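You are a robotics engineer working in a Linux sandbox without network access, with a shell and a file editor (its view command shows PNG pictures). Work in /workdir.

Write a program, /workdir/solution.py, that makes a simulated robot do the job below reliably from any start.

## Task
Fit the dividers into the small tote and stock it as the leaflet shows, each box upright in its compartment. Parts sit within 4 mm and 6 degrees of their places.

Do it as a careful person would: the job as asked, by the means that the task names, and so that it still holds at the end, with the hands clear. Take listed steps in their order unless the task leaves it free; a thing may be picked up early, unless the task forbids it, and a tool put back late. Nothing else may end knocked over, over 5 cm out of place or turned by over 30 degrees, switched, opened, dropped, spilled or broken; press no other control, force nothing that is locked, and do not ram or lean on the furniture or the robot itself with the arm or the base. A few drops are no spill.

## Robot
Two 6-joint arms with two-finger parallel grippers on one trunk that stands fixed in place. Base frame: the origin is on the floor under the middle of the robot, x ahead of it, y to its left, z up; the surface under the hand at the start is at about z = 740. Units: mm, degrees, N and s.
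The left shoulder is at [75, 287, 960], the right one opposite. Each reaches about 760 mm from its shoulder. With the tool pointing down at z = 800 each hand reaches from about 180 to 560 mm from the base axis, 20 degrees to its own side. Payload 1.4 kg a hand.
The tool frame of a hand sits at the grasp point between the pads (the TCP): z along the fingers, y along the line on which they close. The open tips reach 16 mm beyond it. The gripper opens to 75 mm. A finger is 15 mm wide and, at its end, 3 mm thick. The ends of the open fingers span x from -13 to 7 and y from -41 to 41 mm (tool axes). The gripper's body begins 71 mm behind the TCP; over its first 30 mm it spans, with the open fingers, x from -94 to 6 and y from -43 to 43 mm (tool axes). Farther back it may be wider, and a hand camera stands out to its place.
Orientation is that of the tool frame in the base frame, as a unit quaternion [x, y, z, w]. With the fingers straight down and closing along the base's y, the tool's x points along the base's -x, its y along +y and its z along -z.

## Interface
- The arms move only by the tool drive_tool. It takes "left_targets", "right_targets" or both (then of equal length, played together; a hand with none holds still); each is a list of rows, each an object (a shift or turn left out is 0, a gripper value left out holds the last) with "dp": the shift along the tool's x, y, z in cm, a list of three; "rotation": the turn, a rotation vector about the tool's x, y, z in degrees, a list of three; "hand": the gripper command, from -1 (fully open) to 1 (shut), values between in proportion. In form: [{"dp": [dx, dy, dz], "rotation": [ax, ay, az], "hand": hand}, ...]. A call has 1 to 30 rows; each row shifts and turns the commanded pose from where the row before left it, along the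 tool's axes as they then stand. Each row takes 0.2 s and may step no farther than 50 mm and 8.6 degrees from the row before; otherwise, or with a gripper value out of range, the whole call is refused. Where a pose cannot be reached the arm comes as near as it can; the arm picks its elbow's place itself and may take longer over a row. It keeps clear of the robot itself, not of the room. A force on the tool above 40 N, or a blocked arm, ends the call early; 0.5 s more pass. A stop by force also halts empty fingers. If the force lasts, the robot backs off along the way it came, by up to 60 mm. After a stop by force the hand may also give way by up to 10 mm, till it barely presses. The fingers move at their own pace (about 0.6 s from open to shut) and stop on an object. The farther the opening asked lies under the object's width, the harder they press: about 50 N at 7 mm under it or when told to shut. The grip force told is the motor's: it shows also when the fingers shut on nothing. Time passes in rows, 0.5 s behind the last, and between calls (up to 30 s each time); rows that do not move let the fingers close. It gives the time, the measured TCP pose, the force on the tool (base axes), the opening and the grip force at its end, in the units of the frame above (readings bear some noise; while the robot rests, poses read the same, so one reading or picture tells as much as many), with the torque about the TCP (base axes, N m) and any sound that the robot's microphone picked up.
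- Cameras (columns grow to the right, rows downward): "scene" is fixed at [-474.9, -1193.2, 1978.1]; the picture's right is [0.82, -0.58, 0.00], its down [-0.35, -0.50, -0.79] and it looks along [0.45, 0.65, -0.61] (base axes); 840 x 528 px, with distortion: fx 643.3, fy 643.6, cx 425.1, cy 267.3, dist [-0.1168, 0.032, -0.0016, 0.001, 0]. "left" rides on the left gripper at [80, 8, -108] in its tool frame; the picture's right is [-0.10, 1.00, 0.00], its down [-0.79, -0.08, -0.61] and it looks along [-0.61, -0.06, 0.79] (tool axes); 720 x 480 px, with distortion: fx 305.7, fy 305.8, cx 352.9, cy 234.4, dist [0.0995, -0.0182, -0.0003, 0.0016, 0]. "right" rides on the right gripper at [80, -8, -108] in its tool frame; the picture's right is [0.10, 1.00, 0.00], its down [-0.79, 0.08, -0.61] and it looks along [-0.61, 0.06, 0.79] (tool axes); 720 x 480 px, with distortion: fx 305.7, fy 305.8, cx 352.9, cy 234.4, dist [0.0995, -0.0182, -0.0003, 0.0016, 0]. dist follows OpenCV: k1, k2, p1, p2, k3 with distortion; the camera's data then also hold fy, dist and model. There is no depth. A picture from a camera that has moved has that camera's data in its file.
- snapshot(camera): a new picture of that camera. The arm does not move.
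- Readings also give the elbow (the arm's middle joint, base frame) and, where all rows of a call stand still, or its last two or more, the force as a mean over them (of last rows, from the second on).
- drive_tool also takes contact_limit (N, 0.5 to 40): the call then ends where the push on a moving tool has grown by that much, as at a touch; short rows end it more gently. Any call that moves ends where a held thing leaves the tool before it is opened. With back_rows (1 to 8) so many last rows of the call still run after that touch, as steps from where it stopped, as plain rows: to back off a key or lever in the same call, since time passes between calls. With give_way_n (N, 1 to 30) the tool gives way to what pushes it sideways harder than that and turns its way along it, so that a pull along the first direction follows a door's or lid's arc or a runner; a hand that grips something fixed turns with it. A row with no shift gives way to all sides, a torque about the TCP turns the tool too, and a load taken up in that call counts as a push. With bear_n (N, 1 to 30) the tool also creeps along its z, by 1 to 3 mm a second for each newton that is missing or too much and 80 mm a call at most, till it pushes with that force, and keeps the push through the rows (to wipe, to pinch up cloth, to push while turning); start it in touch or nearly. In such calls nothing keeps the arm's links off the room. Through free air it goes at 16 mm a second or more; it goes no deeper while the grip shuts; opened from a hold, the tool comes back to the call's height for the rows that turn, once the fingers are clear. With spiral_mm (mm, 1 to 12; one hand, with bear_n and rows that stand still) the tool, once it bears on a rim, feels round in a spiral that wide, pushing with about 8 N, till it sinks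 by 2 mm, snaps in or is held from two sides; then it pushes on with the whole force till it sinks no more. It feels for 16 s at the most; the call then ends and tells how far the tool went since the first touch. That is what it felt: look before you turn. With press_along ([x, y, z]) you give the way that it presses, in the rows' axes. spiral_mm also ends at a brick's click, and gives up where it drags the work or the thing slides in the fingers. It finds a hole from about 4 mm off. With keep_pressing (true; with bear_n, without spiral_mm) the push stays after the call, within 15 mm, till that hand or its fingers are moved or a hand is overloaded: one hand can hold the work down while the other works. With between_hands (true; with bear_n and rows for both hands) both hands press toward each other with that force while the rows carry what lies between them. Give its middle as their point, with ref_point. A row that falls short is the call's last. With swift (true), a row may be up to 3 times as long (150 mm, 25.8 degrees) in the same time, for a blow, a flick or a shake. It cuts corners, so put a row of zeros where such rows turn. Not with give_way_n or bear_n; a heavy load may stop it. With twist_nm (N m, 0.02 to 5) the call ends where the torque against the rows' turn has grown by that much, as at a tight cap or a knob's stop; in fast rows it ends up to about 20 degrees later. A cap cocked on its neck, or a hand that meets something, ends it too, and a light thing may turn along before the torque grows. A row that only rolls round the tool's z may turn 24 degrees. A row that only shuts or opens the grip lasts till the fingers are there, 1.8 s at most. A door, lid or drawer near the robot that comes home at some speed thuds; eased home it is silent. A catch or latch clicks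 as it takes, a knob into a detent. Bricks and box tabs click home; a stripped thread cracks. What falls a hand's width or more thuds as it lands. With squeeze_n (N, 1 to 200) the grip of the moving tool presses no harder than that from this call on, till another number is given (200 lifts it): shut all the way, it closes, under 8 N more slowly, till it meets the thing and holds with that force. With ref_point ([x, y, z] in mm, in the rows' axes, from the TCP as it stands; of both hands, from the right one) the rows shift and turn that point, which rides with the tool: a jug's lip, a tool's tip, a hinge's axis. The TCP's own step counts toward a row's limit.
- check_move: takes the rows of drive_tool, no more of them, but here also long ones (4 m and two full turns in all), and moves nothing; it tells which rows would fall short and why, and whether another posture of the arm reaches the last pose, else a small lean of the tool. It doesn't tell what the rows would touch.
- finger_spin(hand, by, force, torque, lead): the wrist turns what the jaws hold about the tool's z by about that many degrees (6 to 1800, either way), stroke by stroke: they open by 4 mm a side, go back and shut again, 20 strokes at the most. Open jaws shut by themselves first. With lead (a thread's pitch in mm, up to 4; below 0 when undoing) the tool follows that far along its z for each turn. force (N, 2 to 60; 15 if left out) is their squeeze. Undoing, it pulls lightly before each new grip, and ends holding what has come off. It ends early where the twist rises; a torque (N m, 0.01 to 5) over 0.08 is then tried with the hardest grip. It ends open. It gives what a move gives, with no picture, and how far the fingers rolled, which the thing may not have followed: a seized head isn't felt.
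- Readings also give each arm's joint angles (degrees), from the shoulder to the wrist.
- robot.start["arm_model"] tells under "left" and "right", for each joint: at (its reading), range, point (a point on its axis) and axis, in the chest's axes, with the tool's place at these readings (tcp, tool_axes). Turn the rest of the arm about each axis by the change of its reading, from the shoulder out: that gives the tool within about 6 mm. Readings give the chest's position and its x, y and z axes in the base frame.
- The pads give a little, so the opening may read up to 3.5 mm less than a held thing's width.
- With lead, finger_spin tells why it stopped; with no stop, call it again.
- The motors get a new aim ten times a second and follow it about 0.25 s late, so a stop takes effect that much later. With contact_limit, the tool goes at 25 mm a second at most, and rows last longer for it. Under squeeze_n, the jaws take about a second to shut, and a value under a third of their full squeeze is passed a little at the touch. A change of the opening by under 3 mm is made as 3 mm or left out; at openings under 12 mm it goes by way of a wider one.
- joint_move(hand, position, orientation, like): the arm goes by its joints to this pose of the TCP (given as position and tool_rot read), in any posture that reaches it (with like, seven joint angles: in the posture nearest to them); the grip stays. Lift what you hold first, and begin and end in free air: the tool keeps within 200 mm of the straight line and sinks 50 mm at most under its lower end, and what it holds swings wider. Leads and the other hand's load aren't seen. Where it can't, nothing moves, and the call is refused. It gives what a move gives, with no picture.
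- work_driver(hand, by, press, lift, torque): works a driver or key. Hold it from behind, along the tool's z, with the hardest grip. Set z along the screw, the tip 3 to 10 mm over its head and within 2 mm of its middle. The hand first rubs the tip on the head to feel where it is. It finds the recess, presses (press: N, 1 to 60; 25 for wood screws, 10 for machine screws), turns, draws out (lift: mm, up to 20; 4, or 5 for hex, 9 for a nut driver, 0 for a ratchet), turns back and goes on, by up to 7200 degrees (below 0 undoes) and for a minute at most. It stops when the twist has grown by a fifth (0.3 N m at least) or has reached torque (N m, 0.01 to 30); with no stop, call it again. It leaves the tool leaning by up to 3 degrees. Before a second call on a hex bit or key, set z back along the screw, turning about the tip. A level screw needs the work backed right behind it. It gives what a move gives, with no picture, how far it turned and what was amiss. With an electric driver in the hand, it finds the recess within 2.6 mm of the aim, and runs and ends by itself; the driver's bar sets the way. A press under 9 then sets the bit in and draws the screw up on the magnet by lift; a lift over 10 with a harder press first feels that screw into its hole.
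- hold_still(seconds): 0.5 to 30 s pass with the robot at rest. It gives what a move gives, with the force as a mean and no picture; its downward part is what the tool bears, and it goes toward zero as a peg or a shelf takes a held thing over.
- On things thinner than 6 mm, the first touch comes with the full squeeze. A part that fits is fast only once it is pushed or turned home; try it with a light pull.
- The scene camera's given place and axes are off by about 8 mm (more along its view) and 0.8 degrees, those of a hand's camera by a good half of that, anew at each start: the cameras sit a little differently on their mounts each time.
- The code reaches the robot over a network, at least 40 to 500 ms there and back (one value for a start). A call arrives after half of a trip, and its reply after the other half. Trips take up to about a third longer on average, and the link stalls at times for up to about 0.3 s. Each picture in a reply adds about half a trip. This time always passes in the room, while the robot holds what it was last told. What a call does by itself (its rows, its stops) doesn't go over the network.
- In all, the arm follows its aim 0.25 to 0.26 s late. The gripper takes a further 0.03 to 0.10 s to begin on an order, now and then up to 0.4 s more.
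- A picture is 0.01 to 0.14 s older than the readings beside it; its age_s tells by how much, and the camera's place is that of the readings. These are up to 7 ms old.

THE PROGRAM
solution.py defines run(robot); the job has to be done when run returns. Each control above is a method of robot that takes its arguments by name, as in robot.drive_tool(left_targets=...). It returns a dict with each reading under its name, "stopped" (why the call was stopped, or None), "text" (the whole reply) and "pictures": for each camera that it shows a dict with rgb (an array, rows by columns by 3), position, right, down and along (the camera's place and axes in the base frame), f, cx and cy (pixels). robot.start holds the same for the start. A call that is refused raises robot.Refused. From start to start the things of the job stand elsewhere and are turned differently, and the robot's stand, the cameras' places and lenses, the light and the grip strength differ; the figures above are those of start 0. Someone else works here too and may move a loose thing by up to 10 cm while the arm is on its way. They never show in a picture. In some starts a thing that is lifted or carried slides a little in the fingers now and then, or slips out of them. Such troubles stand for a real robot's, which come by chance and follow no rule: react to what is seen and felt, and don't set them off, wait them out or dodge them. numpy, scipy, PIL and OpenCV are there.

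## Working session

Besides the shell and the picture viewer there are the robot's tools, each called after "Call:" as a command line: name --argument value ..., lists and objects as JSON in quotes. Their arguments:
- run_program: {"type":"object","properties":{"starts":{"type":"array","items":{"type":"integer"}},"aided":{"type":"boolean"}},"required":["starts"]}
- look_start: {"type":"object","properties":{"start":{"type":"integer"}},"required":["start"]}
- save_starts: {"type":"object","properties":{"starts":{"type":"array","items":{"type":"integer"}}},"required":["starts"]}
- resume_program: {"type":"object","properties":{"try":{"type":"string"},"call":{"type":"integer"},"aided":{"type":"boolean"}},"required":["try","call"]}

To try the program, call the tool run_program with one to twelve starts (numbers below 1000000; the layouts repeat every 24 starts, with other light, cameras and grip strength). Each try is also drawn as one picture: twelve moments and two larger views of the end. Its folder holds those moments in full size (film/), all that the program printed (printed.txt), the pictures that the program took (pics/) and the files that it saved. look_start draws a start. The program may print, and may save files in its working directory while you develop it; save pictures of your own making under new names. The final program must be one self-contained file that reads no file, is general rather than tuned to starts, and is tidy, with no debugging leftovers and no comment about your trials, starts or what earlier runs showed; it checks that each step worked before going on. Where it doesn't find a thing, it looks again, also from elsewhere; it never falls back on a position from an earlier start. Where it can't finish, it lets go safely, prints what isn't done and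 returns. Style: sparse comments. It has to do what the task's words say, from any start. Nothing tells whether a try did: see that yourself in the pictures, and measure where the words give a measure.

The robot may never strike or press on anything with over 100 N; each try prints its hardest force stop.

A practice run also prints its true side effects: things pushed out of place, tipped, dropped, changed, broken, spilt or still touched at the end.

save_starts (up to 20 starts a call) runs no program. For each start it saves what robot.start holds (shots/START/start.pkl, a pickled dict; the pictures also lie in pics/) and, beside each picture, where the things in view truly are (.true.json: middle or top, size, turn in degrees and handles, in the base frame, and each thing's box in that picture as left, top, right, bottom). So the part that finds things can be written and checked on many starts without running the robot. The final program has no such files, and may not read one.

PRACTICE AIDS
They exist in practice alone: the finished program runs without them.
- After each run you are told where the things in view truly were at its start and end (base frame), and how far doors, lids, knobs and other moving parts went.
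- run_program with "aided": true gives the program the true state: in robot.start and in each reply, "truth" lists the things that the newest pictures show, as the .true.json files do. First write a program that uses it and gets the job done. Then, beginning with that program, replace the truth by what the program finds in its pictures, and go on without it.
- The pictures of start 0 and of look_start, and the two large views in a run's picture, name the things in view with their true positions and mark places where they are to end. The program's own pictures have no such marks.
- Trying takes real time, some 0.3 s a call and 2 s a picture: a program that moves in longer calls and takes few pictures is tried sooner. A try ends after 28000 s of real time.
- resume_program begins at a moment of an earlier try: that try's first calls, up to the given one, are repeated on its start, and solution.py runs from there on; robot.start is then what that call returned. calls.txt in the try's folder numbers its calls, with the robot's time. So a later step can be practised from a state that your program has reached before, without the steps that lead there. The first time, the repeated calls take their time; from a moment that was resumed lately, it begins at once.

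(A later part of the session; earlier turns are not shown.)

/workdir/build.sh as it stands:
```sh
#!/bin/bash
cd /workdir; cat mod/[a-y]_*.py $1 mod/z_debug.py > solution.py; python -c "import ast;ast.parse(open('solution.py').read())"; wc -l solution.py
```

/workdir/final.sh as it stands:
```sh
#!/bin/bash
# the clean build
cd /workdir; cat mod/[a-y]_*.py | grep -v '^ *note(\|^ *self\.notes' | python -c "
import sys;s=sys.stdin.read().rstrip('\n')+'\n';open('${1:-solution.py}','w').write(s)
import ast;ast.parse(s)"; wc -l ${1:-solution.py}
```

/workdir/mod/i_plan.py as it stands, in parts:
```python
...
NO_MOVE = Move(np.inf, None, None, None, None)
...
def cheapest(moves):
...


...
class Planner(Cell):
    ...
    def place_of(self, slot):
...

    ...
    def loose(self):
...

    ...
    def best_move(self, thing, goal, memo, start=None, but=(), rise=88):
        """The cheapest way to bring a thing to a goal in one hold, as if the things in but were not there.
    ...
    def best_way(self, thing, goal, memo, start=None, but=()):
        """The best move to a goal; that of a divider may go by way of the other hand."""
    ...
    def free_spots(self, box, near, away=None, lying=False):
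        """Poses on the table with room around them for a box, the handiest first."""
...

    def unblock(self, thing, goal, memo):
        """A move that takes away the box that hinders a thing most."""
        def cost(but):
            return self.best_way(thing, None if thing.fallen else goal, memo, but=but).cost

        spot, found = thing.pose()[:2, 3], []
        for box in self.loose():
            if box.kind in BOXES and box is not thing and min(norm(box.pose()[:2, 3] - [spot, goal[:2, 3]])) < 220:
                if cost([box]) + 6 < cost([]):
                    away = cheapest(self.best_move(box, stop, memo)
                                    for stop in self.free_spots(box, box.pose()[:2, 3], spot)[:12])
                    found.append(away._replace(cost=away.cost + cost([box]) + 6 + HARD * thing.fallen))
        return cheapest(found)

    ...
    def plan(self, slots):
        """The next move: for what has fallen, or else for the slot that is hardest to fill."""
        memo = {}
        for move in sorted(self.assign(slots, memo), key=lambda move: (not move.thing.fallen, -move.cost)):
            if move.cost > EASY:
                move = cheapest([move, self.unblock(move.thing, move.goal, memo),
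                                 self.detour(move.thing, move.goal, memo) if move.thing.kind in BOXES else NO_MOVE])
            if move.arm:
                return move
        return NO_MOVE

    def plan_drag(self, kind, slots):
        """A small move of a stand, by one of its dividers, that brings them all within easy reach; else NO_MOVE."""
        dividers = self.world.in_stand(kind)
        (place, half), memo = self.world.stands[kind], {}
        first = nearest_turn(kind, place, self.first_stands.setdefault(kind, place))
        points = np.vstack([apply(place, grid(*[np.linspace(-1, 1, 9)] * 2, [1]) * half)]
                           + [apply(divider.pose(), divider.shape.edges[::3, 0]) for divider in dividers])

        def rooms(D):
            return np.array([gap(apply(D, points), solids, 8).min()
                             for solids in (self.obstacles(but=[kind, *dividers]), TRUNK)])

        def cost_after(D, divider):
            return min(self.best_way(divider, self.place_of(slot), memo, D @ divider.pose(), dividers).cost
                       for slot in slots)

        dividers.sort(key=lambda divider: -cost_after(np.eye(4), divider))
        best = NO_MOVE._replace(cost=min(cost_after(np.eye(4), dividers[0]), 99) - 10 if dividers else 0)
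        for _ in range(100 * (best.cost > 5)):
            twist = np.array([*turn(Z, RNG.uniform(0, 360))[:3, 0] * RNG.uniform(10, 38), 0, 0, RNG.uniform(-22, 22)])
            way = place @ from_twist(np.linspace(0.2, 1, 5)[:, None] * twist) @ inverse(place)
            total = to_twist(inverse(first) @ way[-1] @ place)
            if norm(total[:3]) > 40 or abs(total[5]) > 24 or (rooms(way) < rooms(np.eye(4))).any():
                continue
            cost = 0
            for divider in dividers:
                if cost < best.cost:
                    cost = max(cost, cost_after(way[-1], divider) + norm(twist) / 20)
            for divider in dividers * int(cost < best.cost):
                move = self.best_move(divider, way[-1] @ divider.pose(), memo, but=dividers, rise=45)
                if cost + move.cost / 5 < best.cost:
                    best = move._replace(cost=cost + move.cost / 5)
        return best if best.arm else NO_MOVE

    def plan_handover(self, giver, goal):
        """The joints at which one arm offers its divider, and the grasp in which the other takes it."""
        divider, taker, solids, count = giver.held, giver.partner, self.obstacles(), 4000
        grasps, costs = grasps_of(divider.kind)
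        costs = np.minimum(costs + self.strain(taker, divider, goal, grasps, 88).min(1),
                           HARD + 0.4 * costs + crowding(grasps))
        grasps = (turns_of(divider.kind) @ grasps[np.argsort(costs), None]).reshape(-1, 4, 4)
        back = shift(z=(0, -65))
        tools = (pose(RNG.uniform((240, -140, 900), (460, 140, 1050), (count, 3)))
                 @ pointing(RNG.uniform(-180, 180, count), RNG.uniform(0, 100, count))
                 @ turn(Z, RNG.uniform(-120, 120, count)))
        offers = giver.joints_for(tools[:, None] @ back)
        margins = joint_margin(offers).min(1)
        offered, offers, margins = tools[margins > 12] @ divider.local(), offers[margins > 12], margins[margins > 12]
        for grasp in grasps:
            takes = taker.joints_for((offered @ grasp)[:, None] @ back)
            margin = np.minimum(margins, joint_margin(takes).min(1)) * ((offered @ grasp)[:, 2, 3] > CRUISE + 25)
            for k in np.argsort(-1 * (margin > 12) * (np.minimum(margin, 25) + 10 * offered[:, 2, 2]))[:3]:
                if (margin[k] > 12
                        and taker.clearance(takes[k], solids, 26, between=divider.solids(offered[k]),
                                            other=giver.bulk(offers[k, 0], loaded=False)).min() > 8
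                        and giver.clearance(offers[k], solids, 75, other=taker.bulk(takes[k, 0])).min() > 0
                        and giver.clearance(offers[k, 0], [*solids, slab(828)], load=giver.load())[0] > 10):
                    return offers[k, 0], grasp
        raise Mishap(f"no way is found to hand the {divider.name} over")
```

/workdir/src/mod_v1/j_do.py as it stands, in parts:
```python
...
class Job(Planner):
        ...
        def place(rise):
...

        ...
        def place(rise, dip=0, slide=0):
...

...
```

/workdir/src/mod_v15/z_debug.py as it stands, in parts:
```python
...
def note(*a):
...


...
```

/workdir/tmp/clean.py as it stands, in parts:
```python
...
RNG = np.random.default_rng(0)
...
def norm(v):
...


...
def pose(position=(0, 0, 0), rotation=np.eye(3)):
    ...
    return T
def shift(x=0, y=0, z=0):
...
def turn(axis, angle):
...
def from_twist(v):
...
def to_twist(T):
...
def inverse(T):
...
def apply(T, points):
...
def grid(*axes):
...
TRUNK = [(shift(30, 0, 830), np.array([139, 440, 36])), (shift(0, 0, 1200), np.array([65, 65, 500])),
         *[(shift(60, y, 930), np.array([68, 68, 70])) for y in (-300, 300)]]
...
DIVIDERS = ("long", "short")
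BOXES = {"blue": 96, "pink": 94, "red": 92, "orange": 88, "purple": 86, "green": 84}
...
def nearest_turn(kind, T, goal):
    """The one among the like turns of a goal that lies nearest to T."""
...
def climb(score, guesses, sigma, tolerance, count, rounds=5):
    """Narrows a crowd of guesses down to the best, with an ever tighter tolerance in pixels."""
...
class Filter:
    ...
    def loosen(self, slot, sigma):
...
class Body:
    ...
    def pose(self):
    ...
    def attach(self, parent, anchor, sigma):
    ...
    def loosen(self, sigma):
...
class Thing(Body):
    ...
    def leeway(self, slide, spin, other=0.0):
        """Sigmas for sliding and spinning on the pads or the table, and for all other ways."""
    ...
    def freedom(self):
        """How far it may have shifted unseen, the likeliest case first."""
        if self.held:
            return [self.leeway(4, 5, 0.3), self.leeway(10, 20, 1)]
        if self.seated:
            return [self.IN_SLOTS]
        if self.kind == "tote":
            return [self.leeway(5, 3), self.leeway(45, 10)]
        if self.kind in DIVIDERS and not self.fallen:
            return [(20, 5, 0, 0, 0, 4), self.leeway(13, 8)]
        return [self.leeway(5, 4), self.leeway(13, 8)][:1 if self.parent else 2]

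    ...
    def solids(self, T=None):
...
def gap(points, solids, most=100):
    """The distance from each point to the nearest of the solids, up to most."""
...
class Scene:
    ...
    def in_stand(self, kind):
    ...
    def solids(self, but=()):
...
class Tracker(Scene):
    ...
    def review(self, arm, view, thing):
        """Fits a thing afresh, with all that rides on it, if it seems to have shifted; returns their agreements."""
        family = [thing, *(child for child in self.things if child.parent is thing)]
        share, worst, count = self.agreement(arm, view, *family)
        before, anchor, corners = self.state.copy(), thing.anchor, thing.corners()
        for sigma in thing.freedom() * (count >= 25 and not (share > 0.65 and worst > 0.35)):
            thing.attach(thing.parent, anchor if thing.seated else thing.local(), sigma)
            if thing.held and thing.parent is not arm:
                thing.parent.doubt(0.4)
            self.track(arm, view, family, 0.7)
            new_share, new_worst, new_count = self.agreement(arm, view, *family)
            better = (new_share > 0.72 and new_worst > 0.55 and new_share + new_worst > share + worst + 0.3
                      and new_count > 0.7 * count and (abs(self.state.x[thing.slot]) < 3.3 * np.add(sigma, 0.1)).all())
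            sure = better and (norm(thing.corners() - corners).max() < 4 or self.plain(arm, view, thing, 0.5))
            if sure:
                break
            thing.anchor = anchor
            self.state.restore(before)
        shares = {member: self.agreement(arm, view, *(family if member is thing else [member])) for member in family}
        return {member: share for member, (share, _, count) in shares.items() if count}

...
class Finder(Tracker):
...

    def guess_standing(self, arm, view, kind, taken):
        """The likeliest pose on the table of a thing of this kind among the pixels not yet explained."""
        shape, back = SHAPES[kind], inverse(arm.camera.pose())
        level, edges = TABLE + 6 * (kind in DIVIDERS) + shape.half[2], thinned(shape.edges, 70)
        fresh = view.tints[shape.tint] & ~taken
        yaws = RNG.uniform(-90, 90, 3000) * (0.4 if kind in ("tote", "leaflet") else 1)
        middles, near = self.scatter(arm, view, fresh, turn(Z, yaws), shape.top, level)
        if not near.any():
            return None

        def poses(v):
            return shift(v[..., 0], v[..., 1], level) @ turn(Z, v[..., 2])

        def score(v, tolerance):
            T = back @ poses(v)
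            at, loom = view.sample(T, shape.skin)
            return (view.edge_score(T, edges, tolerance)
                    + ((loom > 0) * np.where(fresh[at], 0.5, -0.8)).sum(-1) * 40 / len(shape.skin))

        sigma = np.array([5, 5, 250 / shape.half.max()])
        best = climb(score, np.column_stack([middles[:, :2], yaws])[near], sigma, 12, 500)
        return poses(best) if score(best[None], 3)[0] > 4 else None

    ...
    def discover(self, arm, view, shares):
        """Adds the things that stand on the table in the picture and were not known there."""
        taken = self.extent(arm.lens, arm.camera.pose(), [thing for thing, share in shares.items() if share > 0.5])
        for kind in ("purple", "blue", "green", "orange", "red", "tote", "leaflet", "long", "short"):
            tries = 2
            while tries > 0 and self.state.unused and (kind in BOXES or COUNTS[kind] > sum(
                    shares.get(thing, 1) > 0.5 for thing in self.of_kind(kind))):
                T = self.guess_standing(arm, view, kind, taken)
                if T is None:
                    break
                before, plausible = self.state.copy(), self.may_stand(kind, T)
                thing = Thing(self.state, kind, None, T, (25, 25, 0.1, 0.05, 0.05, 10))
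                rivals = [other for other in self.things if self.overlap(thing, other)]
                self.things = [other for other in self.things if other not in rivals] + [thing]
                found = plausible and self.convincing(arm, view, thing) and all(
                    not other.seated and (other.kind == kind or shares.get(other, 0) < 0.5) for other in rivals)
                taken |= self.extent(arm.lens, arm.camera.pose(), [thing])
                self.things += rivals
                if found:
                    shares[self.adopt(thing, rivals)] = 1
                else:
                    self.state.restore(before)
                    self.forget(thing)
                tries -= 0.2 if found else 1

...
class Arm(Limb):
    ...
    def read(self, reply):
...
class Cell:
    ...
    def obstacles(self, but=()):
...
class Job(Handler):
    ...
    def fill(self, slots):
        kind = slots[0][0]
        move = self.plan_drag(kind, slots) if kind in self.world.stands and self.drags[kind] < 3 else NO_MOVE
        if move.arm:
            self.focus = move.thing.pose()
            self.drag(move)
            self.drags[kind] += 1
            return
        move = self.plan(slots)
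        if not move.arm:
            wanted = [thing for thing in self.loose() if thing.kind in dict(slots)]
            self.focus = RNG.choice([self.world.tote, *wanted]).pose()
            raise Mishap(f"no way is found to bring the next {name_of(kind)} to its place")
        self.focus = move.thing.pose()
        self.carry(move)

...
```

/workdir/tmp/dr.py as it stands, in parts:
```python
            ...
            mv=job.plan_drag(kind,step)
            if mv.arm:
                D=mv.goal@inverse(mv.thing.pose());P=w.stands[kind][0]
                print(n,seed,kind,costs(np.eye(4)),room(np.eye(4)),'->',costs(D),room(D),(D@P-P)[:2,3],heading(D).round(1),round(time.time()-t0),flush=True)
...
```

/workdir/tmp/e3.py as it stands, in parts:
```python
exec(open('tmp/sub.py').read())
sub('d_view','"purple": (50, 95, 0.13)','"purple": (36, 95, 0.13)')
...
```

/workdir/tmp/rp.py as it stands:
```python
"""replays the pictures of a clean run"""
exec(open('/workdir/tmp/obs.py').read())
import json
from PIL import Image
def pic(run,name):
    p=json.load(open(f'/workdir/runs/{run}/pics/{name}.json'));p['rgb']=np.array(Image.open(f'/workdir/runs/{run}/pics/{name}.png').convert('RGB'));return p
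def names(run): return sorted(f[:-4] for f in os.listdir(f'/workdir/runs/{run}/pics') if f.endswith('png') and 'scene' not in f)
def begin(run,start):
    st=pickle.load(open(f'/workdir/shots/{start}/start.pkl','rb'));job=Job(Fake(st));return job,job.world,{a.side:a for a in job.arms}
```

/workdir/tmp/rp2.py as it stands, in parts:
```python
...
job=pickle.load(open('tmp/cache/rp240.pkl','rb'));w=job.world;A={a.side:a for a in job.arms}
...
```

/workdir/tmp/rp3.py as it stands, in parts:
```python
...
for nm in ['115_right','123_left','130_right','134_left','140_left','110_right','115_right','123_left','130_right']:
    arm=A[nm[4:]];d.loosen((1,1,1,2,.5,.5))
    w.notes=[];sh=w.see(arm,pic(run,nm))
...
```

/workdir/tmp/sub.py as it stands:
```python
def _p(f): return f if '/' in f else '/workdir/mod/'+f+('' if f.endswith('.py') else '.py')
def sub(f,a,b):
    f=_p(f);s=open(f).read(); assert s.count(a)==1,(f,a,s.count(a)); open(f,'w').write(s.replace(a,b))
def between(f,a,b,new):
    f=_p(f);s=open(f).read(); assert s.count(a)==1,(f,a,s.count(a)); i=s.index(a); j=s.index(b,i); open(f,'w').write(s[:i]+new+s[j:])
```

```bash
cd /workdir; cat > tmp/e.py <<'EOF'
exec(open('tmp/sub.py').read())
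between('i_plan','''    def plan_drag(self, kind, slots):''','''    def plan_handover''','''    def plan_drag(self, kind, slots):
        """A small move of a stand, by one of its dividers, that brings them all within easy reach; else NO_MOVE.

        If a box is in its way, the move takes that box away instead.
        """
        dividers, boxes = self.world.in_stand(kind), [box for box in self.loose() if box.kind in BOXES]
        (place, half), memo = self.world.stands[kind], {}
        fixed = self.obstacles(but=[kind, *dividers, *boxes])
        first = nearest_turn(kind, place, self.first_stands.setdefault(kind, place))
        points = np.vstack([apply(place, grid(*[np.linspace(-1, 1, 9)] * 2, [1]) * half)]
                           + [apply(divider.pose(), divider.shape.edges[::3, 0]) for divider in dividers])

        def crowds(way, solids):
            return gap(apply(way, points), solids, 8).min() < gap(points, solids, 8).min()

        def cost_after(D, divider, but):
            return min(self.best_way(divider, self.place_of(slot), memo, D @ divider.pose(), but).cost
                       for slot in slots)

        dividers.sort(key=lambda divider: -cost_after(np.eye(4), divider, dividers))
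        best = NO_MOVE._replace(cost=min(cost_after(np.eye(4), dividers[0], dividers), 99) - 10 if dividers else 0)
        for _ in range(150 * (best.cost > 5)):
            twist = np.array([*turn(Z, RNG.uniform(0, 360))[:3, 0] * RNG.uniform(10, 38), 0, 0, RNG.uniform(-22, 22)])
            way = place @ from_twist(np.linspace(0.2, 1, 5)[:, None] * twist) @ inverse(place)
            total = to_twist(inverse(first) @ way[-1] @ place)
            if norm(total[:3]) > 40 or abs(total[5]) > 24 or crowds(way, fixed) or crowds(way, TRUNK):
                continue
            in_way = [box for box in boxes if crowds(way, box.solids())]
            cost = least = 6 * len(in_way) + norm(twist) / 20
            for divider in dividers:
                if cost < best.cost:
                    cost = max(cost, least + cost_after(way[-1], divider, dividers + in_way))
            for divider in dividers * int(cost < best.cost):
                move = self.best_move(divider, way[-1] @ divider.pose(), memo, but=dividers + in_way, rise=45)
                if cost + move.cost / 5 < best.cost:
                    opener = self.take_away(in_way[0], place[:2, 3], memo) if in_way else move
                    best = opener._replace(cost=cost + move.cost / 5) if opener.arm else best
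        return best if best.arm else NO_MOVE

''')
sub('i_plan','''    def unblock(self, thing, goal, memo):''','''    def take_away(self, box, spot, memo):
        return cheapest(self.best_move(box, stop, memo) for stop in self.free_spots(box, box.pose()[:2, 3], spot)[:12])

    def unblock(self, thing, goal, memo):''')
sub('i_plan','''                    away = cheapest(self.best_move(box, stop, memo)
                                    for stop in self.free_spots(box, box.pose()[:2, 3], spot)[:12])
''','''                    away = self.take_away(box, spot, memo)
''')
sub('j_do','''        if move.arm:
            note("DRAG"''','''        if move.arm and move.thing.kind == kind:
            note("DRAG"''')
sub('j_do','''        move = self.plan(slots)
        if not move.arm:''','''        move = move if move.arm else self.plan(slots)
        if not move.arm:''')
sub('e_model','''            return [(20, 5, 0, 0, 0, 4), self.leeway(13, 8)]
''','''            return [(20, 5, 0, 0, 0, 4), self.leeway(13, 8), (8, 4, 0.6, 3.5, 0.3, 2)]
''')
sub('f_world','''        for sigma in thing.freedom() * (count >= 25 and not (share > 0.65 and worst > 0.35)):
''','''        for sigma in thing.freedom()[:2 + self.surveyed] * (count >= 25 and not (share > 0.65 and worst > 0.35)):
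''')
sub('f_world','''                thing = Thing(self.state, kind, None, T, (25, 25, 0.1, 0.05, 0.05, 10))
''','''                thing = Thing(self.state, kind, None, T, (25, 25, 0.1, 0.05, 0.05, 10))
                if kind in DIVIDERS and self.surveyed:  # it may have come to lean in its stand
                    thing.loosen(thing.freedom()[-1])
''')
s=open('tmp/dr.py').read()
s=s.replace("            if mv.arm:\n","""            while mv.arm and mv.thing.kind in BOXES:
                print(n,seed,'take away',mv.thing.kind,mv.thing.pose()[:2,3],mv.goal[:2,3],round(mv.cost,1),mv.arm.side,round(time.time()-t0));mv.thing.attach(None,mv.goal,0);mv=job.plan_drag(kind,step)
            if mv.arm:
""")
open('tmp/dr.py','w').write(s)
EOF
python tmp/e.py; (python tmp/dr.py 6 0 > tmp/d1.txt &  python tmp/dr.py 1 23 12 1 2 7 9 13 > tmp/d2.txt; wait); cat tmp/d1.txt tmp/d2.txt; python tmp/rp2.py | grep "FOUND\|776\|^1"
```

```text
0 0 take away red [294. -73.] [260. 205.] 7.8 left 12
0 0 long [inf, 0.2] 13.0 -> [0.4, 0.2] 42.4 [29.4  4.5] 2.0 21
0 short [0.7, 0.7, 0.7] 100.0 no drag
0 1 take away red [294. -73.] [245. 205.] 7.9 left 15
0 1 long [inf, 0.2] 13.0 -> [0.3, 0.2] 41.8 [29.8 -3.4] -0.4 31
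0 2 long [inf, 0.2] 13.0 -> [2.8, 0.2] 13.7 [21.7 28. ] -8.4 13
0 3 take away red [294. -73.] [245. 205.] 7.8 left 13
0 3 long [inf, 0.2] 13.0 -> [0.2, 0.2] 27.8 [ 31.4 -16. ] -6.6 25
0 4 take away red [294. -73.] [245. 235.] 7.9 left 13
0 4 long [inf, 0.2] 13.0 -> [0.2, 0.2] 43.0 [ 34.4 -15.7] -1.7 28
0 5 long [inf, 0.2] 13.0 -> [5.5, 0.2] 19.5 [18.7 27.4] -4.8 19
23 0 long [inf, 0.0] 3.3 -> [0.0, 0.0] 11.5 [29.4 -1.8] 8.6 12
23 short [0.0, 0.0, 0.0] 100.0 no drag
12 long [0.3, 0.3] 100.0 no drag
12 0 short [9.6, inf, inf] 100.0 -> [4.5, 4.5, 9.1] 100.0 [-32.5 -18.7] 20.1 10
1 long [2.2, 2.2] 100.0 no drag
1 0 short [1.0, 1.0, inf] 100.0 -> [1.0, 1.0, 1.5] 100.0 [-15.7  -5. ] -19.7 11
2 long [0.1, 0.1] 82.5 no drag
2 0 short [1.0, 1.0, inf] 100.0 -> [1.0, 1.0, 1.0] 100.0 [-16.8 -13.7] 14.5 16
7 long [0.0, 0.0] 34.7 no drag
7 0 short [2.3, 2.3, 15.2] 100.0 -> [2.3, 2.3, 2.6] 100.0 [-10.2  -4. ] 10.1 21
9 long [0.0, 0.0] 100.0 no drag
9 0 short [3.5, 3.5, inf] 100.0 -> [3.5, 3.5, 3.5] 100.0 [-17.8   6.3] 9.3 10
13 long [3.4, 3.6] 100.0 no drag
13 0 short [3.2, 6.2, inf] 100.0 -> [3.5, 3.2, 3.5] 100.0 [-13.9  15.6] -16.1 9
110_right [('tote', 0.99), ('red', 0.97), ('short', 0.62), ('short', 0.5), ('blue', 0.88), ('long', 0.97)] ['long']
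     new long [186. -90. 776.] 0.64 0.67 77.0 False
     new long [210.  -3. 776.] 0.61 0.61 76.0 False
     new short [666. 151. 776.] 0.29 0.27 31.0 False
     new long [204. -14. 776.] 0.38 0.39 112.0 False
111_right [('tote', 0.98), ('red', 0.97), ('short', 0.6), ('short', 0.53), ('blue', 0.86), ('long', 0.97)] ['long']
     new long [207. -15. 776.] 0.63 0.63 76.0 False
112_right [('tote', 0.99), ('red', 0.95), ('short', 0.73), ('short', 0.68), ('blue', 0.86), ('long', 0.97)] ['long']
     new long [186. -90. 776.] 0.65 0.69 77.0 False
     new long [197. -52. 776.] 0.68 0.68 75.0 False
115_right [('tote', 0.96), ('red', 0.9), ('short', 0.84), ('short', 0.89), ('short', 0.92), ('blue', 0.97), ('long', 0.99)] ['long']
     new long [202. -21. 776.] 0.44 0.43 150.0 False
118_right [('orange', 1.0), ('blue', 0.47), ('pink', 0.92)] ['long']
121_right [('purple', 0.91), ('purple', 0.97), ('orange', 0.93), ('tote', 0.99), ('green', 0.8), ('leaflet', 1.0), ('short', 0.74), ('short', 0.84), ('green', 0.85), ('pink', 0.98), ('long', 0.98), ('orange', 0.92)] ['long']
123_left [('purple', 0.79), ('orange', 0.91), ('tote', 0.99), ('red', 0.98), ('blue', 0.83), ('pink', 0.95), ('long', 0.98), ('orange', 0.86)] ['long']
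     new long [207. -13. 776.] 0.65 0.33 198.0 False
127_right [('orange', 0.94), ('tote', 0.98), ('red', 0.86), ('leaflet', 1.0), ('short', 0.84), ('short', 0.98), ('blue', 0.92), ('blue', 0.86), ('green', 0.86), ('pink', 0.89), ('long', 0.99), ('orange', 0.83)] ['long']
     new long [206. -17. 776.] 0.7 0.58 55.0 False
130_right [('orange', 1.0), ('tote', 1.0), ('red', 0.94), ('short', 0.79), ('short', 0.78), ('short', 0.64), ('blue', 0.83), ('blue', 0.87), ('pink', 0.89), ('orange', 0.89)] ['long']
     new long [202. -30. 776.] 0.73 0.25 187.0 False
134_left [('red', 0.67), ('tote', 1.0), ('short', 0.76), ('short', 1.0), ('short', 0.85), ('blue', 0.98)] ['long']
     new long [205. -19. 776.] 0.62 0.54 122.0 False
136_right [('tote', 0.98), ('red', 1.0), ('leaflet', 1.0), ('short', 0.83), ('short', 1.0), ('pink', 0.93), ('long', 0.96), ('orange', 1.0)] ['long']
140_left [('tote', 0.99), ('leaflet', 1.0), ('short', 0.91), ('short', 0.87), ('short', 0.89), ('blue', 0.89), ('long', 0.98)] ['long']
     new long [206. -20. 776.] 0.46 0.42 97.0 False
144_left [('tote', 0.98), ('leaflet', 1.0), ('short', 0.91), ('short', 0.94), ('short', 0.84), ('long', 0.97), ('orange', 0.96)] ['long']
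     new long [183. -15. 776.] 0.76 0.55 21.0 False
148_right [('purple', 0.97), ('purple', 1.0), ('green', 0.96), ('leaflet', 1.0), ('green', 0.79), ('orange', 0.66)] ['long']
150_right [('tote', 0.98), ('leaflet', 1.0), ('short', 0.72), ('short', 0.92), ('short', 1.0), ('long', 0.97)] ['long']
```

```bash
cd /workdir; cat > tmp/e.py <<'EOF'
exec(open('tmp/sub.py').read())
sub('f_world','''                thing = Thing(self.state, kind, None, T, (25, 25, 0.1, 0.05, 0.05, 10))
                if kind in DIVIDERS and self.surveyed:  # it may have come to lean in its stand
                    thing.loosen(thing.freedom()[-1])
''','''                thing = Thing(self.state, kind, None, T, (25, 25, 0.1, 0.05 + self.lean(kind), 0.05, 10))
''')
sub('f_world','''    def guess_standing(self, arm, view, kind, taken):''','''    def lean(self, kind):
        """By how many degrees a divider may have come to lean in its stand."""
        return 3 * (kind in DIVIDERS and self.surveyed)

    def guess_standing(self, arm, view, kind, taken):''')
sub('f_world','''            return shift(v[..., 0], v[..., 1], level) @ turn(Z, v[..., 2])
''','''            return shift(v[..., 0], v[..., 1], level) @ turn(Z, v[..., 2]) @ turn(X, v[..., 3])
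''')
sub('f_world','''        sigma = np.array([5, 5, 250 / shape.half.max()])
        best = climb(score, np.column_stack([middles[:, :2], yaws])[near], sigma, 12, 500)
''','''        sigma = np.array([5, 5, 250 / shape.half.max(), self.lean(kind)])
        best = climb(score, np.column_stack([middles[:, :2], yaws, 0 * yaws])[near], sigma, 12, 500)
''')
EOF
python tmp/e.py; python tmp/rp2.py | grep "FOUND\|776\|^1"
```

```text
110_right [('tote', 0.99), ('red', 0.97), ('short', 0.62), ('short', 0.5), ('blue', 0.88), ('long', 0.97)] ['long']
     new long [204. -17. 776.] 0.88 0.88 75.0 False
     new short [661. 146. 776.] 0.24 0.23 35.0 False
111_right [('tote', 0.98), ('red', 0.97), ('short', 0.6), ('short', 0.53), ('blue', 0.86), ('long', 0.97)] ['long']
     new long [194. -52. 776.] 0.9 0.9 77.0 False
112_right [('tote', 0.99), ('red', 0.95), ('short', 0.73), ('short', 0.68), ('blue', 0.86), ('long', 0.97)] ['long']
     new long [195. -52. 776.] 0.92 0.92 75.0 False
115_right [('tote', 0.96), ('red', 0.9), ('short', 0.84), ('short', 0.88), ('short', 0.92), ('blue', 0.97), ('long', 0.99)] ['long']
     new long [202. -23. 776.] 0.76 0.74 152.0 False
118_right [('orange', 1.0), ('blue', 0.53), ('pink', 0.92)] ['long']
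121_right [('purple', 0.91), ('purple', 0.97), ('orange', 0.92), ('orange', 0.94), ('tote', 0.99), ('green', 0.8), ('leaflet', 1.0), ('short', 0.74), ('short', 0.89), ('green', 0.85), ('pink', 0.98), ('long', 0.98)] ['long']
123_left [('purple', 0.79), ('orange', 0.91), ('orange', 0.86), ('tote', 0.99), ('red', 0.98), ('blue', 0.83), ('pink', 0.95), ('long', 0.98), ('long', 1.0)] []
     new long [202. -23. 776.] 0.97 0.81 160.0 False
     new long [202. -23. 776.] 0.97 0.81 160.0 True
  FOUND [201.6 -23.  776. ] 74.74425442533663 False
127_right [('orange', 0.94), ('orange', 0.85), ('tote', 0.99), ('red', 0.85), ('leaflet', 1.0), ('short', 0.83), ('short', 0.98), ('blue', 0.92), ('blue', 0.86), ('green', 0.86), ('pink', 0.89), ('long', 0.99)] ['long']
     new long [202. -24. 776.] 0.93 0.91 54.0 False
130_right [('orange', 1.0), ('orange', 0.89), ('tote', 1.0), ('red', 0.94), ('short', 0.79), ('short', 0.78), ('short', 0.64), ('blue', 0.83), ('blue', 0.87), ('pink', 0.89), ('long', 1.0)] []
     new long [202. -23. 776.] 0.88 0.87 192.0 False
     new long [202. -23. 776.] 0.88 0.87 192.0 True
  FOUND [202.1 -22.8 776. ] 74.66420663985436 False
134_left [('red', 0.67), ('tote', 1.0), ('short', 0.76), ('short', 1.0), ('short', 0.86), ('blue', 0.98)] ['long']
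     new long [202. -22. 776.] 0.76 0.67 120.0 False
136_right [('orange', 1.0), ('tote', 0.98), ('red', 1.0), ('leaflet', 1.0), ('short', 0.83), ('short', 1.0), ('pink', 0.93), ('long', 0.96)] ['long']
140_left [('tote', 0.99), ('leaflet', 1.0), ('short', 0.91), ('short', 0.87), ('short', 0.89), ('blue', 0.89), ('long', 0.98)] ['long']
     new long [203. -20. 776.] 0.52 0.38 95.0 False
144_left [('orange', 0.96), ('tote', 0.98), ('leaflet', 1.0), ('short', 0.91), ('short', 0.94), ('short', 0.84), ('long', 0.97)] ['long']
     new long [186. -17. 776.] 0.76 0.55 21.0 False
148_right [('purple', 0.97), ('purple', 1.0), ('green', 0.96), ('leaflet', 1.0), ('green', 0.79), ('orange', 0.68)] ['long']
150_right [('tote', 0.98), ('leaflet', 1.0), ('short', 0.72), ('short', 0.93), ('short', 1.0), ('long', 0.97)] ['long']
     new long [626.  -9. 776.] 0.83 0.2 47.0 False
```

```bash
cd /workdir; sed -i 's/d=Thing(w.state,.long.,None,shift(202.5,-22,776)@turn(Z,-105),(4,4,2,6,2,2))/d=Thing(w.state,"long",None,shift(202.5,-22,776)@turn(Z,-105),(1,1,.1,.05,.05,.5))/; s/;d.loosen((1,1,1,2,.5,.5))//; s/\[.115_right.,.123_left.,.130_right.,.134_left.,.140_left.,/["110_right","111_right","112_right",/' tmp/rp3.py; python tmp/rp3.py; ./final.sh tmp/clean.py; python tmp/unused.py tmp/clean.py; ./build.sh
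```

```text
110_right 0.8666666666666667 [-0.  -0.6  0.  -3.7  0.  -0.3] 160.0 -5.4
111_right 0.9066666666666666 [-0.  -0.6  0.  -3.7  0.  -0.3] 160.1 -5.3
112_right 0.92 [-0.  -0.6  0.  -3.8  0.  -0.3] 160.0 -5.3
110_right 0.8666666666666667 [-0.  -0.6  0.1 -3.8  0.  -0.3] 160.0 -5.3
115_right 0.7682119205298014 [ 0.5 -0.6  0.5 -3.8  0.  -0.3] 160.0 -5.4
123_left 0.9211822660098522 [ 0.6 -0.7  0.4 -3.8  0.  -0.3] 159.8 -5.5
130_right 0.8789473684210526 [ 0.5 -0.8  0.3 -3.8  0.  -0.3] 159.8 -5.6
2396 tmp/clean.py
unused def run
attrs never read set()
globals used once ['run']
2529 solution.py
```

Call:
run_program --starts '[240,216,192,168,239,228,217,223]' --aided true

```text
start 240: the program ran to its end; ended at 2105 s after 678 calls; force stops 0; side effects: none; picture: runs/038_start240/film.png
truly, at the start (base frame, mm): small tote middle [454.0, -41.0, 775.0], turned 90.0 degrees; long divider middle [186.0, -32.0, 776.0], turned -91.0 degrees; long divider middle [230.0, -33.0, 776.0], turned -91.0 degrees; short divider middle [358.0, 251.0, 776.0], turned -82.0 degrees; short divider middle [401.0, 257.0, 776.0], turned -82.0 degrees; short divider middle [445.0, 263.0, 776.0], turned -82.0 degrees; candle bulb box middle [204.0, -234.0, 788.0], turned 155.0 degrees; candle bulb box middle [629.0, 240.0, 788.0], turned 171.0 degrees; gauze box middle [285.0, -278.0, 787.0], turned -3.0 degrees; loose tea box middle [294.0, -73.0, 786.0], turned -171.0 degrees; hand cream box middle [430.0, -327.0, 784.0], turned 92.0 degrees; ear plug box middle [549.0, -481.0, 783.0], turned 164.0 degrees; loose tea box middle [272.0, 449.0, 786.0], turned -160.0 degrees; hand cream box middle [389.0, -258.0, 784.0], turned -94.0 degrees; ear plug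 box middle [348.0, -418.0, 783.0], turned 125.0 degrees; small battery box middle [602.0, -359.0, 782.0], turned -41.0 degrees
truly, at the end (base frame, mm): small tote middle [454.0, -41.0, 775.0], turned 90.0 degrees; long divider middle [487.0, -42.0, 774.0], turned -90.0 degrees; long divider middle [421.0, -41.0, 774.0], turned -90.0 degrees; short divider middle [454.0, -41.0, 774.0], turned 0.0 degrees; short divider middle [454.0, -116.0, 774.0], turned 0.0 degrees; short divider middle [454.0, 32.0, 774.0], turned 0.0 degrees; candle bulb box middle [520.0, 70.0, 792.0], turned -90.0 degrees; candle bulb box middle [520.0, -5.0, 792.0], turned -180.0 degrees; gauze box middle [520.0, -78.0, 791.0], turned -90.0 degrees; loose tea box middle [519.0, -152.0, 790.0], turned 90.0 degrees; hand cream box middle [389.0, 70.0, 788.0], turned 0.0 degrees; ear plug box middle [388.0, -4.0, 787.0], turned -180.0 degrees; loose tea box middle [455.0, -152.0, 790.0], turned 90.0 degrees; hand cream box middle [455.0, 70.0, 788.0], turned -90.0 degrees; ear plug box middle [454.0, -3.0, 787.0], turned -180.0 degrees; small battery box middle [388.0, -78.0, 786.0], turned 0.0 degrees
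The tote is divided and stocked.
pictures 271 calls 678 sim 2104.6 real 1794

start 216: the program ran to its end; ended at 1960 s after 668 calls; force stops 0; side effects: none; picture: runs/038_start216/film.png
truly, at the start (base frame, mm): small tote middle [454.0, -41.0, 775.0], turned 90.0 degrees; long divider middle [186.0, -32.0, 776.0], turned -91.0 degrees; long divider middle [230.0, -33.0, 776.0], turned -91.0 degrees; short divider middle [358.0, 251.0, 776.0], turned -82.0 degrees; short divider middle [401.0, 257.0, 776.0], turned -82.0 degrees; short divider middle [445.0, 263.0, 776.0], turned -82.0 degrees; candle bulb box middle [205.0, -234.0, 788.0], turned 155.0 degrees; candle bulb box middle [629.0, 241.0, 788.0], turned 171.0 degrees; gauze box middle [285.0, -278.0, 787.0], turned -3.0 degrees; loose tea box middle [294.0, -72.0, 786.0], turned -171.0 degrees; hand cream box middle [430.0, -327.0, 784.0], turned 92.0 degrees; ear plug box middle [549.0, -480.0, 783.0], turned 164.0 degrees; loose tea box middle [272.0, 449.0, 786.0], turned -160.0 degrees; hand cream box middle [389.0, -257.0, 784.0], turned -94.0 degrees; ear plug box middle [348.0, -418.0, 783.0], turned 125.0 degrees; small battery box middle [602.0, -359.0, 782.0], turned -41.0 degrees
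truly, at the end (base frame, mm): small tote middle [455.0, -41.0, 775.0], turned 90.0 degrees; long divider middle [488.0, -41.0, 774.0], turned 90.0 degrees; long divider middle [422.0, -41.0, 774.0], turned -90.0 degrees; short divider middle [455.0, -115.0, 774.0], turned 180.0 degrees; short divider middle [454.0, 34.0, 774.0], turned 0.0 degrees; short divider middle [455.0, -41.0, 774.0], turned 0.0 degrees; candle bulb box middle [521.0, -4.0, 792.0], turned -90.0 degrees; candle bulb box middle [521.0, 71.0, 792.0], turned -180.0 degrees; gauze box middle [520.0, -78.0, 791.0], turned -90.0 degrees; loose tea box middle [520.0, -151.0, 790.0], turned -180.0 degrees; hand cream box middle [454.0, 71.0, 788.0], turned -180.0 degrees; ear plug box middle [389.0, -3.0, 787.0], turned 180.0 degrees; loose tea box middle [456.0, -153.0, 790.0], turned 89.0 degrees; hand cream box middle [389.0, 71.0, 788.0], turned -180.0 degrees; ear plug box middle [454.0, -3.0, 787.0], turned -180.0 degrees; small battery box middle [388.0, -77.0, 786.0], turned 0.0 degrees
the red box is not seen at its place
The tote is divided and stocked.
pictures 275 calls 668 sim 1959.8 real 1719

start 192: the program ran to its end; ended at 1780 s after 666 calls; force stops 0; side effects: none; picture: runs/038_start192/film.png
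truly, at the start (base frame, mm): small tote middle [454.0, -41.0, 775.0], turned 90.0 degrees; long divider middle [186.0, -32.0, 776.0], turned -91.0 degrees; long divider middle [230.0, -33.0, 776.0], turned -91.0 degrees; short divider middle [358.0, 251.0, 776.0], turned -82.0 degrees; short divider middle [401.0, 257.0, 776.0], turned -82.0 degrees; short divider middle [445.0, 263.0, 776.0], turned -82.0 degrees; candle bulb box middle [205.0, -234.0, 788.0], turned 155.0 degrees; candle bulb box middle [629.0, 241.0, 788.0], turned 171.0 degrees; gauze box middle [285.0, -278.0, 787.0], turned -3.0 degrees; loose tea box middle [294.0, -72.0, 786.0], turned -171.0 degrees; hand cream box middle [430.0, -327.0, 784.0], turned 92.0 degrees; ear plug box middle [549.0, -480.0, 783.0], turned 164.0 degrees; loose tea box middle [272.0, 449.0, 786.0], turned -160.0 degrees; hand cream box middle [389.0, -257.0, 784.0], turned -94.0 degrees; ear plug box middle [348.0, -418.0, 783.0], turned 125.0 degrees; small battery box middle [602.0, -359.0, 782.0], turned -41.0 degrees
truly, at the end (base frame, mm): small tote middle [454.0, -40.0, 775.0], turned 90.0 degrees; long divider middle [487.0, -41.0, 774.0], turned -90.0 degrees; long divider middle [421.0, -41.0, 774.0], turned -90.0 degrees; short divider middle [454.0, -41.0, 774.0], turned 0.0 degrees; short divider middle [455.0, 33.0, 774.0], turned 0.0 degrees; short divider middle [454.0, -115.0, 774.0], turned 0.0 degrees; candle bulb box middle [520.0, -4.0, 792.0], turned -90.0 degrees; candle bulb box middle [521.0, 70.0, 792.0], turned 180.0 degrees; gauze box middle [519.0, -78.0, 791.0], turned -90.0 degrees; loose tea box middle [520.0, -151.0, 790.0], turned 0.0 degrees; hand cream box middle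 [389.0, 72.0, 788.0], turned 0.0 degrees; ear plug box middle [455.0, -4.0, 787.0], turned 180.0 degrees; loose tea box middle [454.0, -152.0, 790.0], turned -1.0 degrees; hand cream box middle [454.0, 71.0, 788.0], turned 180.0 degrees; ear plug box middle [389.0, -3.0, 787.0], turned 180.0 degrees; small battery box middle [388.0, -77.0, 786.0], turned 0.0 degrees
The tote is divided and stocked.
pictures 266 calls 666 sim 1779.7 real 1663

start 168: the program ran to its end; ended at 1886 s after 660 calls; force stops 0; side effects: none; picture: runs/038_start168/film.png
truly, at the start (base frame, mm): small tote middle [454.0, -41.0, 775.0], turned 90.0 degrees; long divider middle [186.0, -32.0, 776.0], turned -91.0 degrees; long divider middle [230.0, -33.0, 776.0], turned -91.0 degrees; short divider middle [358.0, 251.0, 776.0], turned -82.0 degrees; short divider middle [401.0, 257.0, 776.0], turned -82.0 degrees; short divider middle [445.0, 263.0, 776.0], turned -82.0 degrees; candle bulb box middle [204.0, -234.0, 788.0], turned 155.0 degrees; candle bulb box middle [629.0, 240.0, 788.0], turned 171.0 degrees; gauze box middle [285.0, -278.0, 787.0], turned -3.0 degrees; loose tea box middle [294.0, -73.0, 786.0], turned -171.0 degrees; hand cream box middle [430.0, -327.0, 784.0], turned 92.0 degrees; ear plug box middle [549.0, -481.0, 783.0], turned 164.0 degrees; loose tea box middle [272.0, 449.0, 786.0], turned -160.0 degrees; hand cream box middle [389.0, -258.0, 784.0], turned -94.0 degrees; ear plug box middle [348.0, -418.0, 783.0], turned 125.0 degrees; small battery box middle [602.0, -359.0, 782.0], turned -41.0 degrees
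truly, at the end (base frame, mm): small tote middle [455.0, -41.0, 775.0], turned 90.0 degrees; long divider middle [488.0, -41.0, 774.0], turned 90.0 degrees; long divider middle [422.0, -41.0, 774.0], turned -90.0 degrees; short divider middle [455.0, -41.0, 774.0], turned 0.0 degrees; short divider middle [455.0, 34.0, 774.0], turned 0.0 degrees; short divider middle [455.0, -115.0, 774.0], turned 0.0 degrees; candle bulb box middle [521.0, -4.0, 792.0], turned -90.0 degrees; candle bulb box middle [521.0, 70.0, 792.0], turned 180.0 degrees; gauze box middle [521.0, -77.0, 791.0], turned -90.0 degrees; loose tea box middle [520.0, -152.0, 790.0], turned -180.0 degrees; hand cream box middle [454.0, 69.0, 788.0], turned 180.0 degrees; ear plug box middle [389.0, -4.0, 787.0], turned 180.0 degrees; loose tea box middle [455.0, -152.0, 790.0], turned 90.0 degrees; hand cream box middle [389.0, 71.0, 788.0], turned -90.0 degrees; ear plug box middle [455.0, -4.0, 787.0], turned 90.0 degrees; small battery box middle [388.0, -78.0, 786.0], turned 0.0 degrees
the long divider is not where it was
The tote is divided and stocked.
pictures 265 calls 660 sim 1885.5 real 1717

start 239: the program ran to its end; ended at 1611 s after 616 calls; force stops 0; side effects: none; picture: runs/038_start239/film.png
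truly, at the start (base frame, mm): small tote middle [399.0, 20.0, 775.0], turned 95.0 degrees; long divider middle [184.0, 31.0, 776.0], turned -86.0 degrees; long divider middle [228.0, 34.0, 776.0], turned -86.0 degrees; short divider middle [397.0, 299.0, 776.0], turned -56.0 degrees; short divider middle [434.0, 323.0, 776.0], turned -56.0 degrees; short divider middle [471.0, 348.0, 776.0], turned -56.0 degrees; candle bulb box middle [484.0, -375.0, 788.0], turned -76.0 degrees; candle bulb box middle [201.0, 251.0, 788.0], turned -48.0 degrees; gauze box middle [278.0, -385.0, 787.0], turned -96.0 degrees; loose tea box middle [386.0, -208.0, 786.0], turned -1.0 degrees; hand cream box middle [209.0, -291.0, 784.0], turned -22.0 degrees; ear plug box middle [514.0, -293.0, 783.0], turned 74.0 degrees; loose tea box middle [255.0, 427.0, 786.0], turned -54.0 degrees; hand cream box middle [403.0, -479.0, 784.0], turned 50.0 degrees; ear plug box middle [572.0, -447.0, 783.0], turned -55.0 degrees; small battery box middle [593.0, -295.0, 782.0], turned -91.0 degrees
truly, at the end (base frame, mm): small tote middle [399.0, 20.0, 775.0], turned 95.0 degrees; long divider middle [366.0, 17.0, 774.0], turned -85.0 degrees; long divider middle [431.0, 23.0, 774.0], turned -85.0 degrees; short divider middle [399.0, 20.0, 774.0], turned 5.0 degrees; short divider middle [392.0, 94.0, 774.0], turned 5.0 degrees; short divider middle [406.0, -54.0, 774.0], turned 5.0 degrees; candle bulb box middle [461.0, 64.0, 792.0], turned -85.0 degrees; candle bulb box middle [455.0, 137.0, 792.0], turned 95.0 degrees; gauze box middle [468.0, -11.0, 791.0], turned -85.0 degrees; loose tea box middle [475.0, -85.0, 790.0], turned -175.0 degrees; hand cream box middle [324.0,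 125.0, 788.0], turned 6.0 degrees; ear plug box middle [395.0, 58.0, 787.0], turned 6.0 degrees; loose tea box middle [407.0, -90.0, 790.0], turned -87.0 degrees; hand cream box middle [389.0, 130.0, 788.0], turned 95.0 degrees; ear plug box middle [330.0, 51.0, 787.0], turned 5.0 degrees; small battery box middle [343.0, -96.0, 786.0], turned -85.0 degrees
The tote is divided and stocked.
pictures 254 calls 616 sim 1611.0 real 1610

start 228: the program ran to its end; ended at 2193 s after 741 calls; force stops 0; side effects: none; picture: runs/038_start228/film.png
truly, at the start (base frame, mm): small tote middle [535.0, -99.0, 775.0], turned -82.0 degrees; long divider middle [283.0, -121.0, 776.0], turned -89.0 degrees; long divider middle [327.0, -120.0, 776.0], turned -89.0 degrees; short divider middle [552.0, 197.0, 776.0], turned -101.0 degrees; short divider middle [595.0, 188.0, 776.0], turned -101.0 degrees; short divider middle [638.0, 179.0, 776.0], turned -101.0 degrees; candle bulb box middle [391.0, -461.0, 788.0], turned 127.0 degrees; candle bulb box middle [348.0, 110.0, 788.0], turned -130.0 degrees; gauze box middle [596.0, -469.0, 787.0], turned -102.0 degrees; loose tea box middle [336.0, -563.0, 786.0], turned 27.0 degrees; hand cream box middle [575.0, -327.0, 784.0], turned 87.0 degrees; ear plug box middle [691.0, -391.0, 783.0], turned -179.0 degrees; loose tea box middle [449.0, 148.0, 786.0], turned -164.0 degrees; hand cream box middle [425.0, -323.0, 784.0], turned -102.0 degrees; ear plug box middle [299.0, -473.0, 783.0], turned -156.0 degrees; small battery box middle [553.0, -559.0, 782.0], turned 100.0 degrees
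truly, at the end (base frame, mm): small tote middle [535.0, -99.0, 775.0], turned -82.0 degrees; long divider middle [568.0, -94.0, 774.0], turned -82.0 degrees; long divider middle [503.0, -103.0, 774.0], turned 98.0 degrees; short divider middle [526.0, -25.0, 774.0], turned 8.0 degrees; short divider middle [545.0, -172.0, 774.0], turned -172.0 degrees; short divider middle [535.0, -99.0, 774.0], turned 8.0 degrees; candle bulb box middle [595.0, -53.0, 792.0], turned 98.0 degrees; candle bulb box middle [586.0, 20.0, 792.0], turned -172.0 degrees; gauze box middle [606.0, -125.0, 791.0], turned -82.0 degrees; loose tea box middle [615.0, -199.0, 790.0], turned 98.0 degrees; hand cream box middle [521.0, 12.0, 788.0], turned 98.0 degrees; ear plug box middle [464.0, -72.0, 787.0], turned -172.0 degrees; loose tea box middle [550.0, -208.0, 790.0], turned -171.0 degrees; hand cream box middle [454.0, 3.0, 788.0], turned -82.0 degrees; ear plug box middle [530.0, -63.0, 787.0], turned -83.0 degrees; small battery box middle [484.0, -218.0, 786.0], turned 98.0 degrees
The tote is divided and stocked.
pictures 290 calls 741 sim 2193.1 real 1808

start 217: the program ran to its end; ended at 2127 s after 755 calls; force stops 0; side effects: none; picture: runs/038_start217/film.png
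truly, at the start (base frame, mm): small tote middle [533.0, 65.0, 775.0], turned -87.0 degrees; long divider middle [316.0, -25.0, 776.0], turned -93.0 degrees; long divider middle [360.0, -28.0, 776.0], turned -93.0 degrees; short divider middle [503.0, 396.0, 776.0], turned -89.0 degrees; short divider middle [547.0, 397.0, 776.0], turned -89.0 degrees; short divider middle [591.0, 397.0, 776.0], turned -89.0 degrees; candle bulb box middle [471.0, -272.0, 788.0], turned 108.0 degrees; candle bulb box middle [396.0, 318.0, 788.0], turned -174.0 degrees; gauze box middle [596.0, -208.0, 787.0], turned -127.0 degrees; loose tea box middle [358.0, -236.0, 786.0], turned 114.0 degrees; hand cream box middle [589.0, -348.0, 784.0], turned 13.0 degrees; ear plug box middle [481.0, -374.0, 783.0], turned 109.0 degrees; loose tea box middle [283.0, 203.0, 786.0], turned -74.0 degrees; hand cream box middle [475.0, -185.0, 784.0], turned 49.0 degrees; ear plug box middle [385.0, -336.0, 783.0], turned 174.0 degrees; small battery box middle [739.0, -371.0, 782.0], turned -97.0 degrees
truly, at the end (base frame, mm): small tote middle [535.0, 64.0, 775.0], turned -87.0 degrees; long divider middle [502.0, 62.0, 774.0], turned -87.0 degrees; long divider middle [567.0, 66.0, 774.0], turned -87.0 degrees; short divider middle [539.0, -11.0, 774.0], turned -177.0 degrees; short divider middle [530.0, 138.0, 774.0], turned -177.0 degrees; short divider middle [535.0, 64.0, 774.0], turned -177.0 degrees; candle bulb box middle [593.0, 178.0, 792.0], turned -177.0 degrees; candle bulb box middle [599.0, 105.0, 792.0], turned -87.0 degrees; gauze box middle [602.0, 30.0, 791.0], turned -87.0 degrees; loose tea box middle [606.0, -43.0, 790.0], turned -177.0 degrees; hand cream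 box middle [464.0, 172.0, 788.0], turned 3.0 degrees; ear plug box middle [533.0, 102.0, 787.0], turned -177.0 degrees; loose tea box middle [541.0, -48.0, 790.0], turned -177.0 degrees; hand cream box middle [530.0, 175.0, 788.0], turned 3.0 degrees; ear plug box middle [467.0, 98.0, 787.0], turned -177.0 degrees; small battery box middle [472.0, 24.0, 786.0], turned -87.0 degrees
The tote is divided and stocked.
pictures 294 calls 755 sim 2126.9 real 1802

start 223: the program ran to its end; ended at 1862 s after 609 calls; force stops 0; side effects: none; picture: runs/038_start223/film.png
truly, at the start (base frame, mm): small tote middle [447.0, -132.0, 775.0], turned -92.0 degrees; long divider middle [238.0, -186.0, 776.0], turned -77.0 degrees; long divider middle [281.0, -177.0, 776.0], turned -77.0 degrees; short divider middle [468.0, 174.0, 776.0], turned -107.0 degrees; short divider middle [510.0, 161.0, 776.0], turned -107.0 degrees; short divider middle [552.0, 149.0, 776.0], turned -107.0 degrees; candle bulb box middle [339.0, -633.0, 788.0], turned 45.0 degrees; candle bulb box middle [260.0, 277.0, 788.0], turned -162.0 degrees; gauze box middle [405.0, -340.0, 787.0], turned -69.0 degrees; loose tea box middle [242.0, -429.0, 786.0], turned 35.0 degrees; hand cream box middle [697.0, -537.0, 784.0], turned 7.0 degrees; ear plug box middle [473.0, -534.0, 783.0], turned -95.0 degrees; loose tea box middle [355.0, 197.0, 786.0], turned -76.0 degrees; hand cream box middle [698.0, -456.0, 784.0], turned -103.0 degrees; ear plug box middle [514.0, -349.0, 783.0], turned 96.0 degrees; small battery box middle [392.0, -443.0, 782.0], turned 117.0 degrees
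truly, at the end (base frame, mm): small tote middle [447.0, -131.0, 775.0], turned -92.0 degrees; long divider middle [415.0, -131.0, 774.0], turned 88.0 degrees; long divider middle [480.0, -133.0, 774.0], turned -92.0 degrees; short divider middle [448.0, -132.0, 774.0], turned 177.0 degrees; short divider middle [444.0, -206.0, 774.0], turned 178.0 degrees; short divider middle [451.0, -58.0, 774.0], turned 178.0 degrees; candle bulb box middle [514.0, -97.0, 792.0], turned 87.0 degrees; candle bulb box middle [517.0, -24.0, 792.0], turned -92.0 degrees; gauze box middle [511.0, -171.0, 791.0], turned -93.0 degrees; loose tea box middle [509.0, -244.0, 790.0], turned 88.0 degrees; hand cream box middle [451.0, -19.0, 788.0], turned -3.0 degrees; ear plug box middle [383.0, -92.0, 787.0], turned 177.0 degrees; loose tea box middle [441.0, -242.0, 790.0], turned -92.0 degrees; hand cream box middle [385.0, -18.0, 788.0], turned -92.0 degrees; ear plug box middle [449.0, -94.0, 787.0], turned 88.0 degrees; small battery box middle [377.0, -239.0, 786.0], turned 177.0 degrees
The tote is divided and stocked.
pictures 252 calls 609 sim 1861.7 real 1607
```

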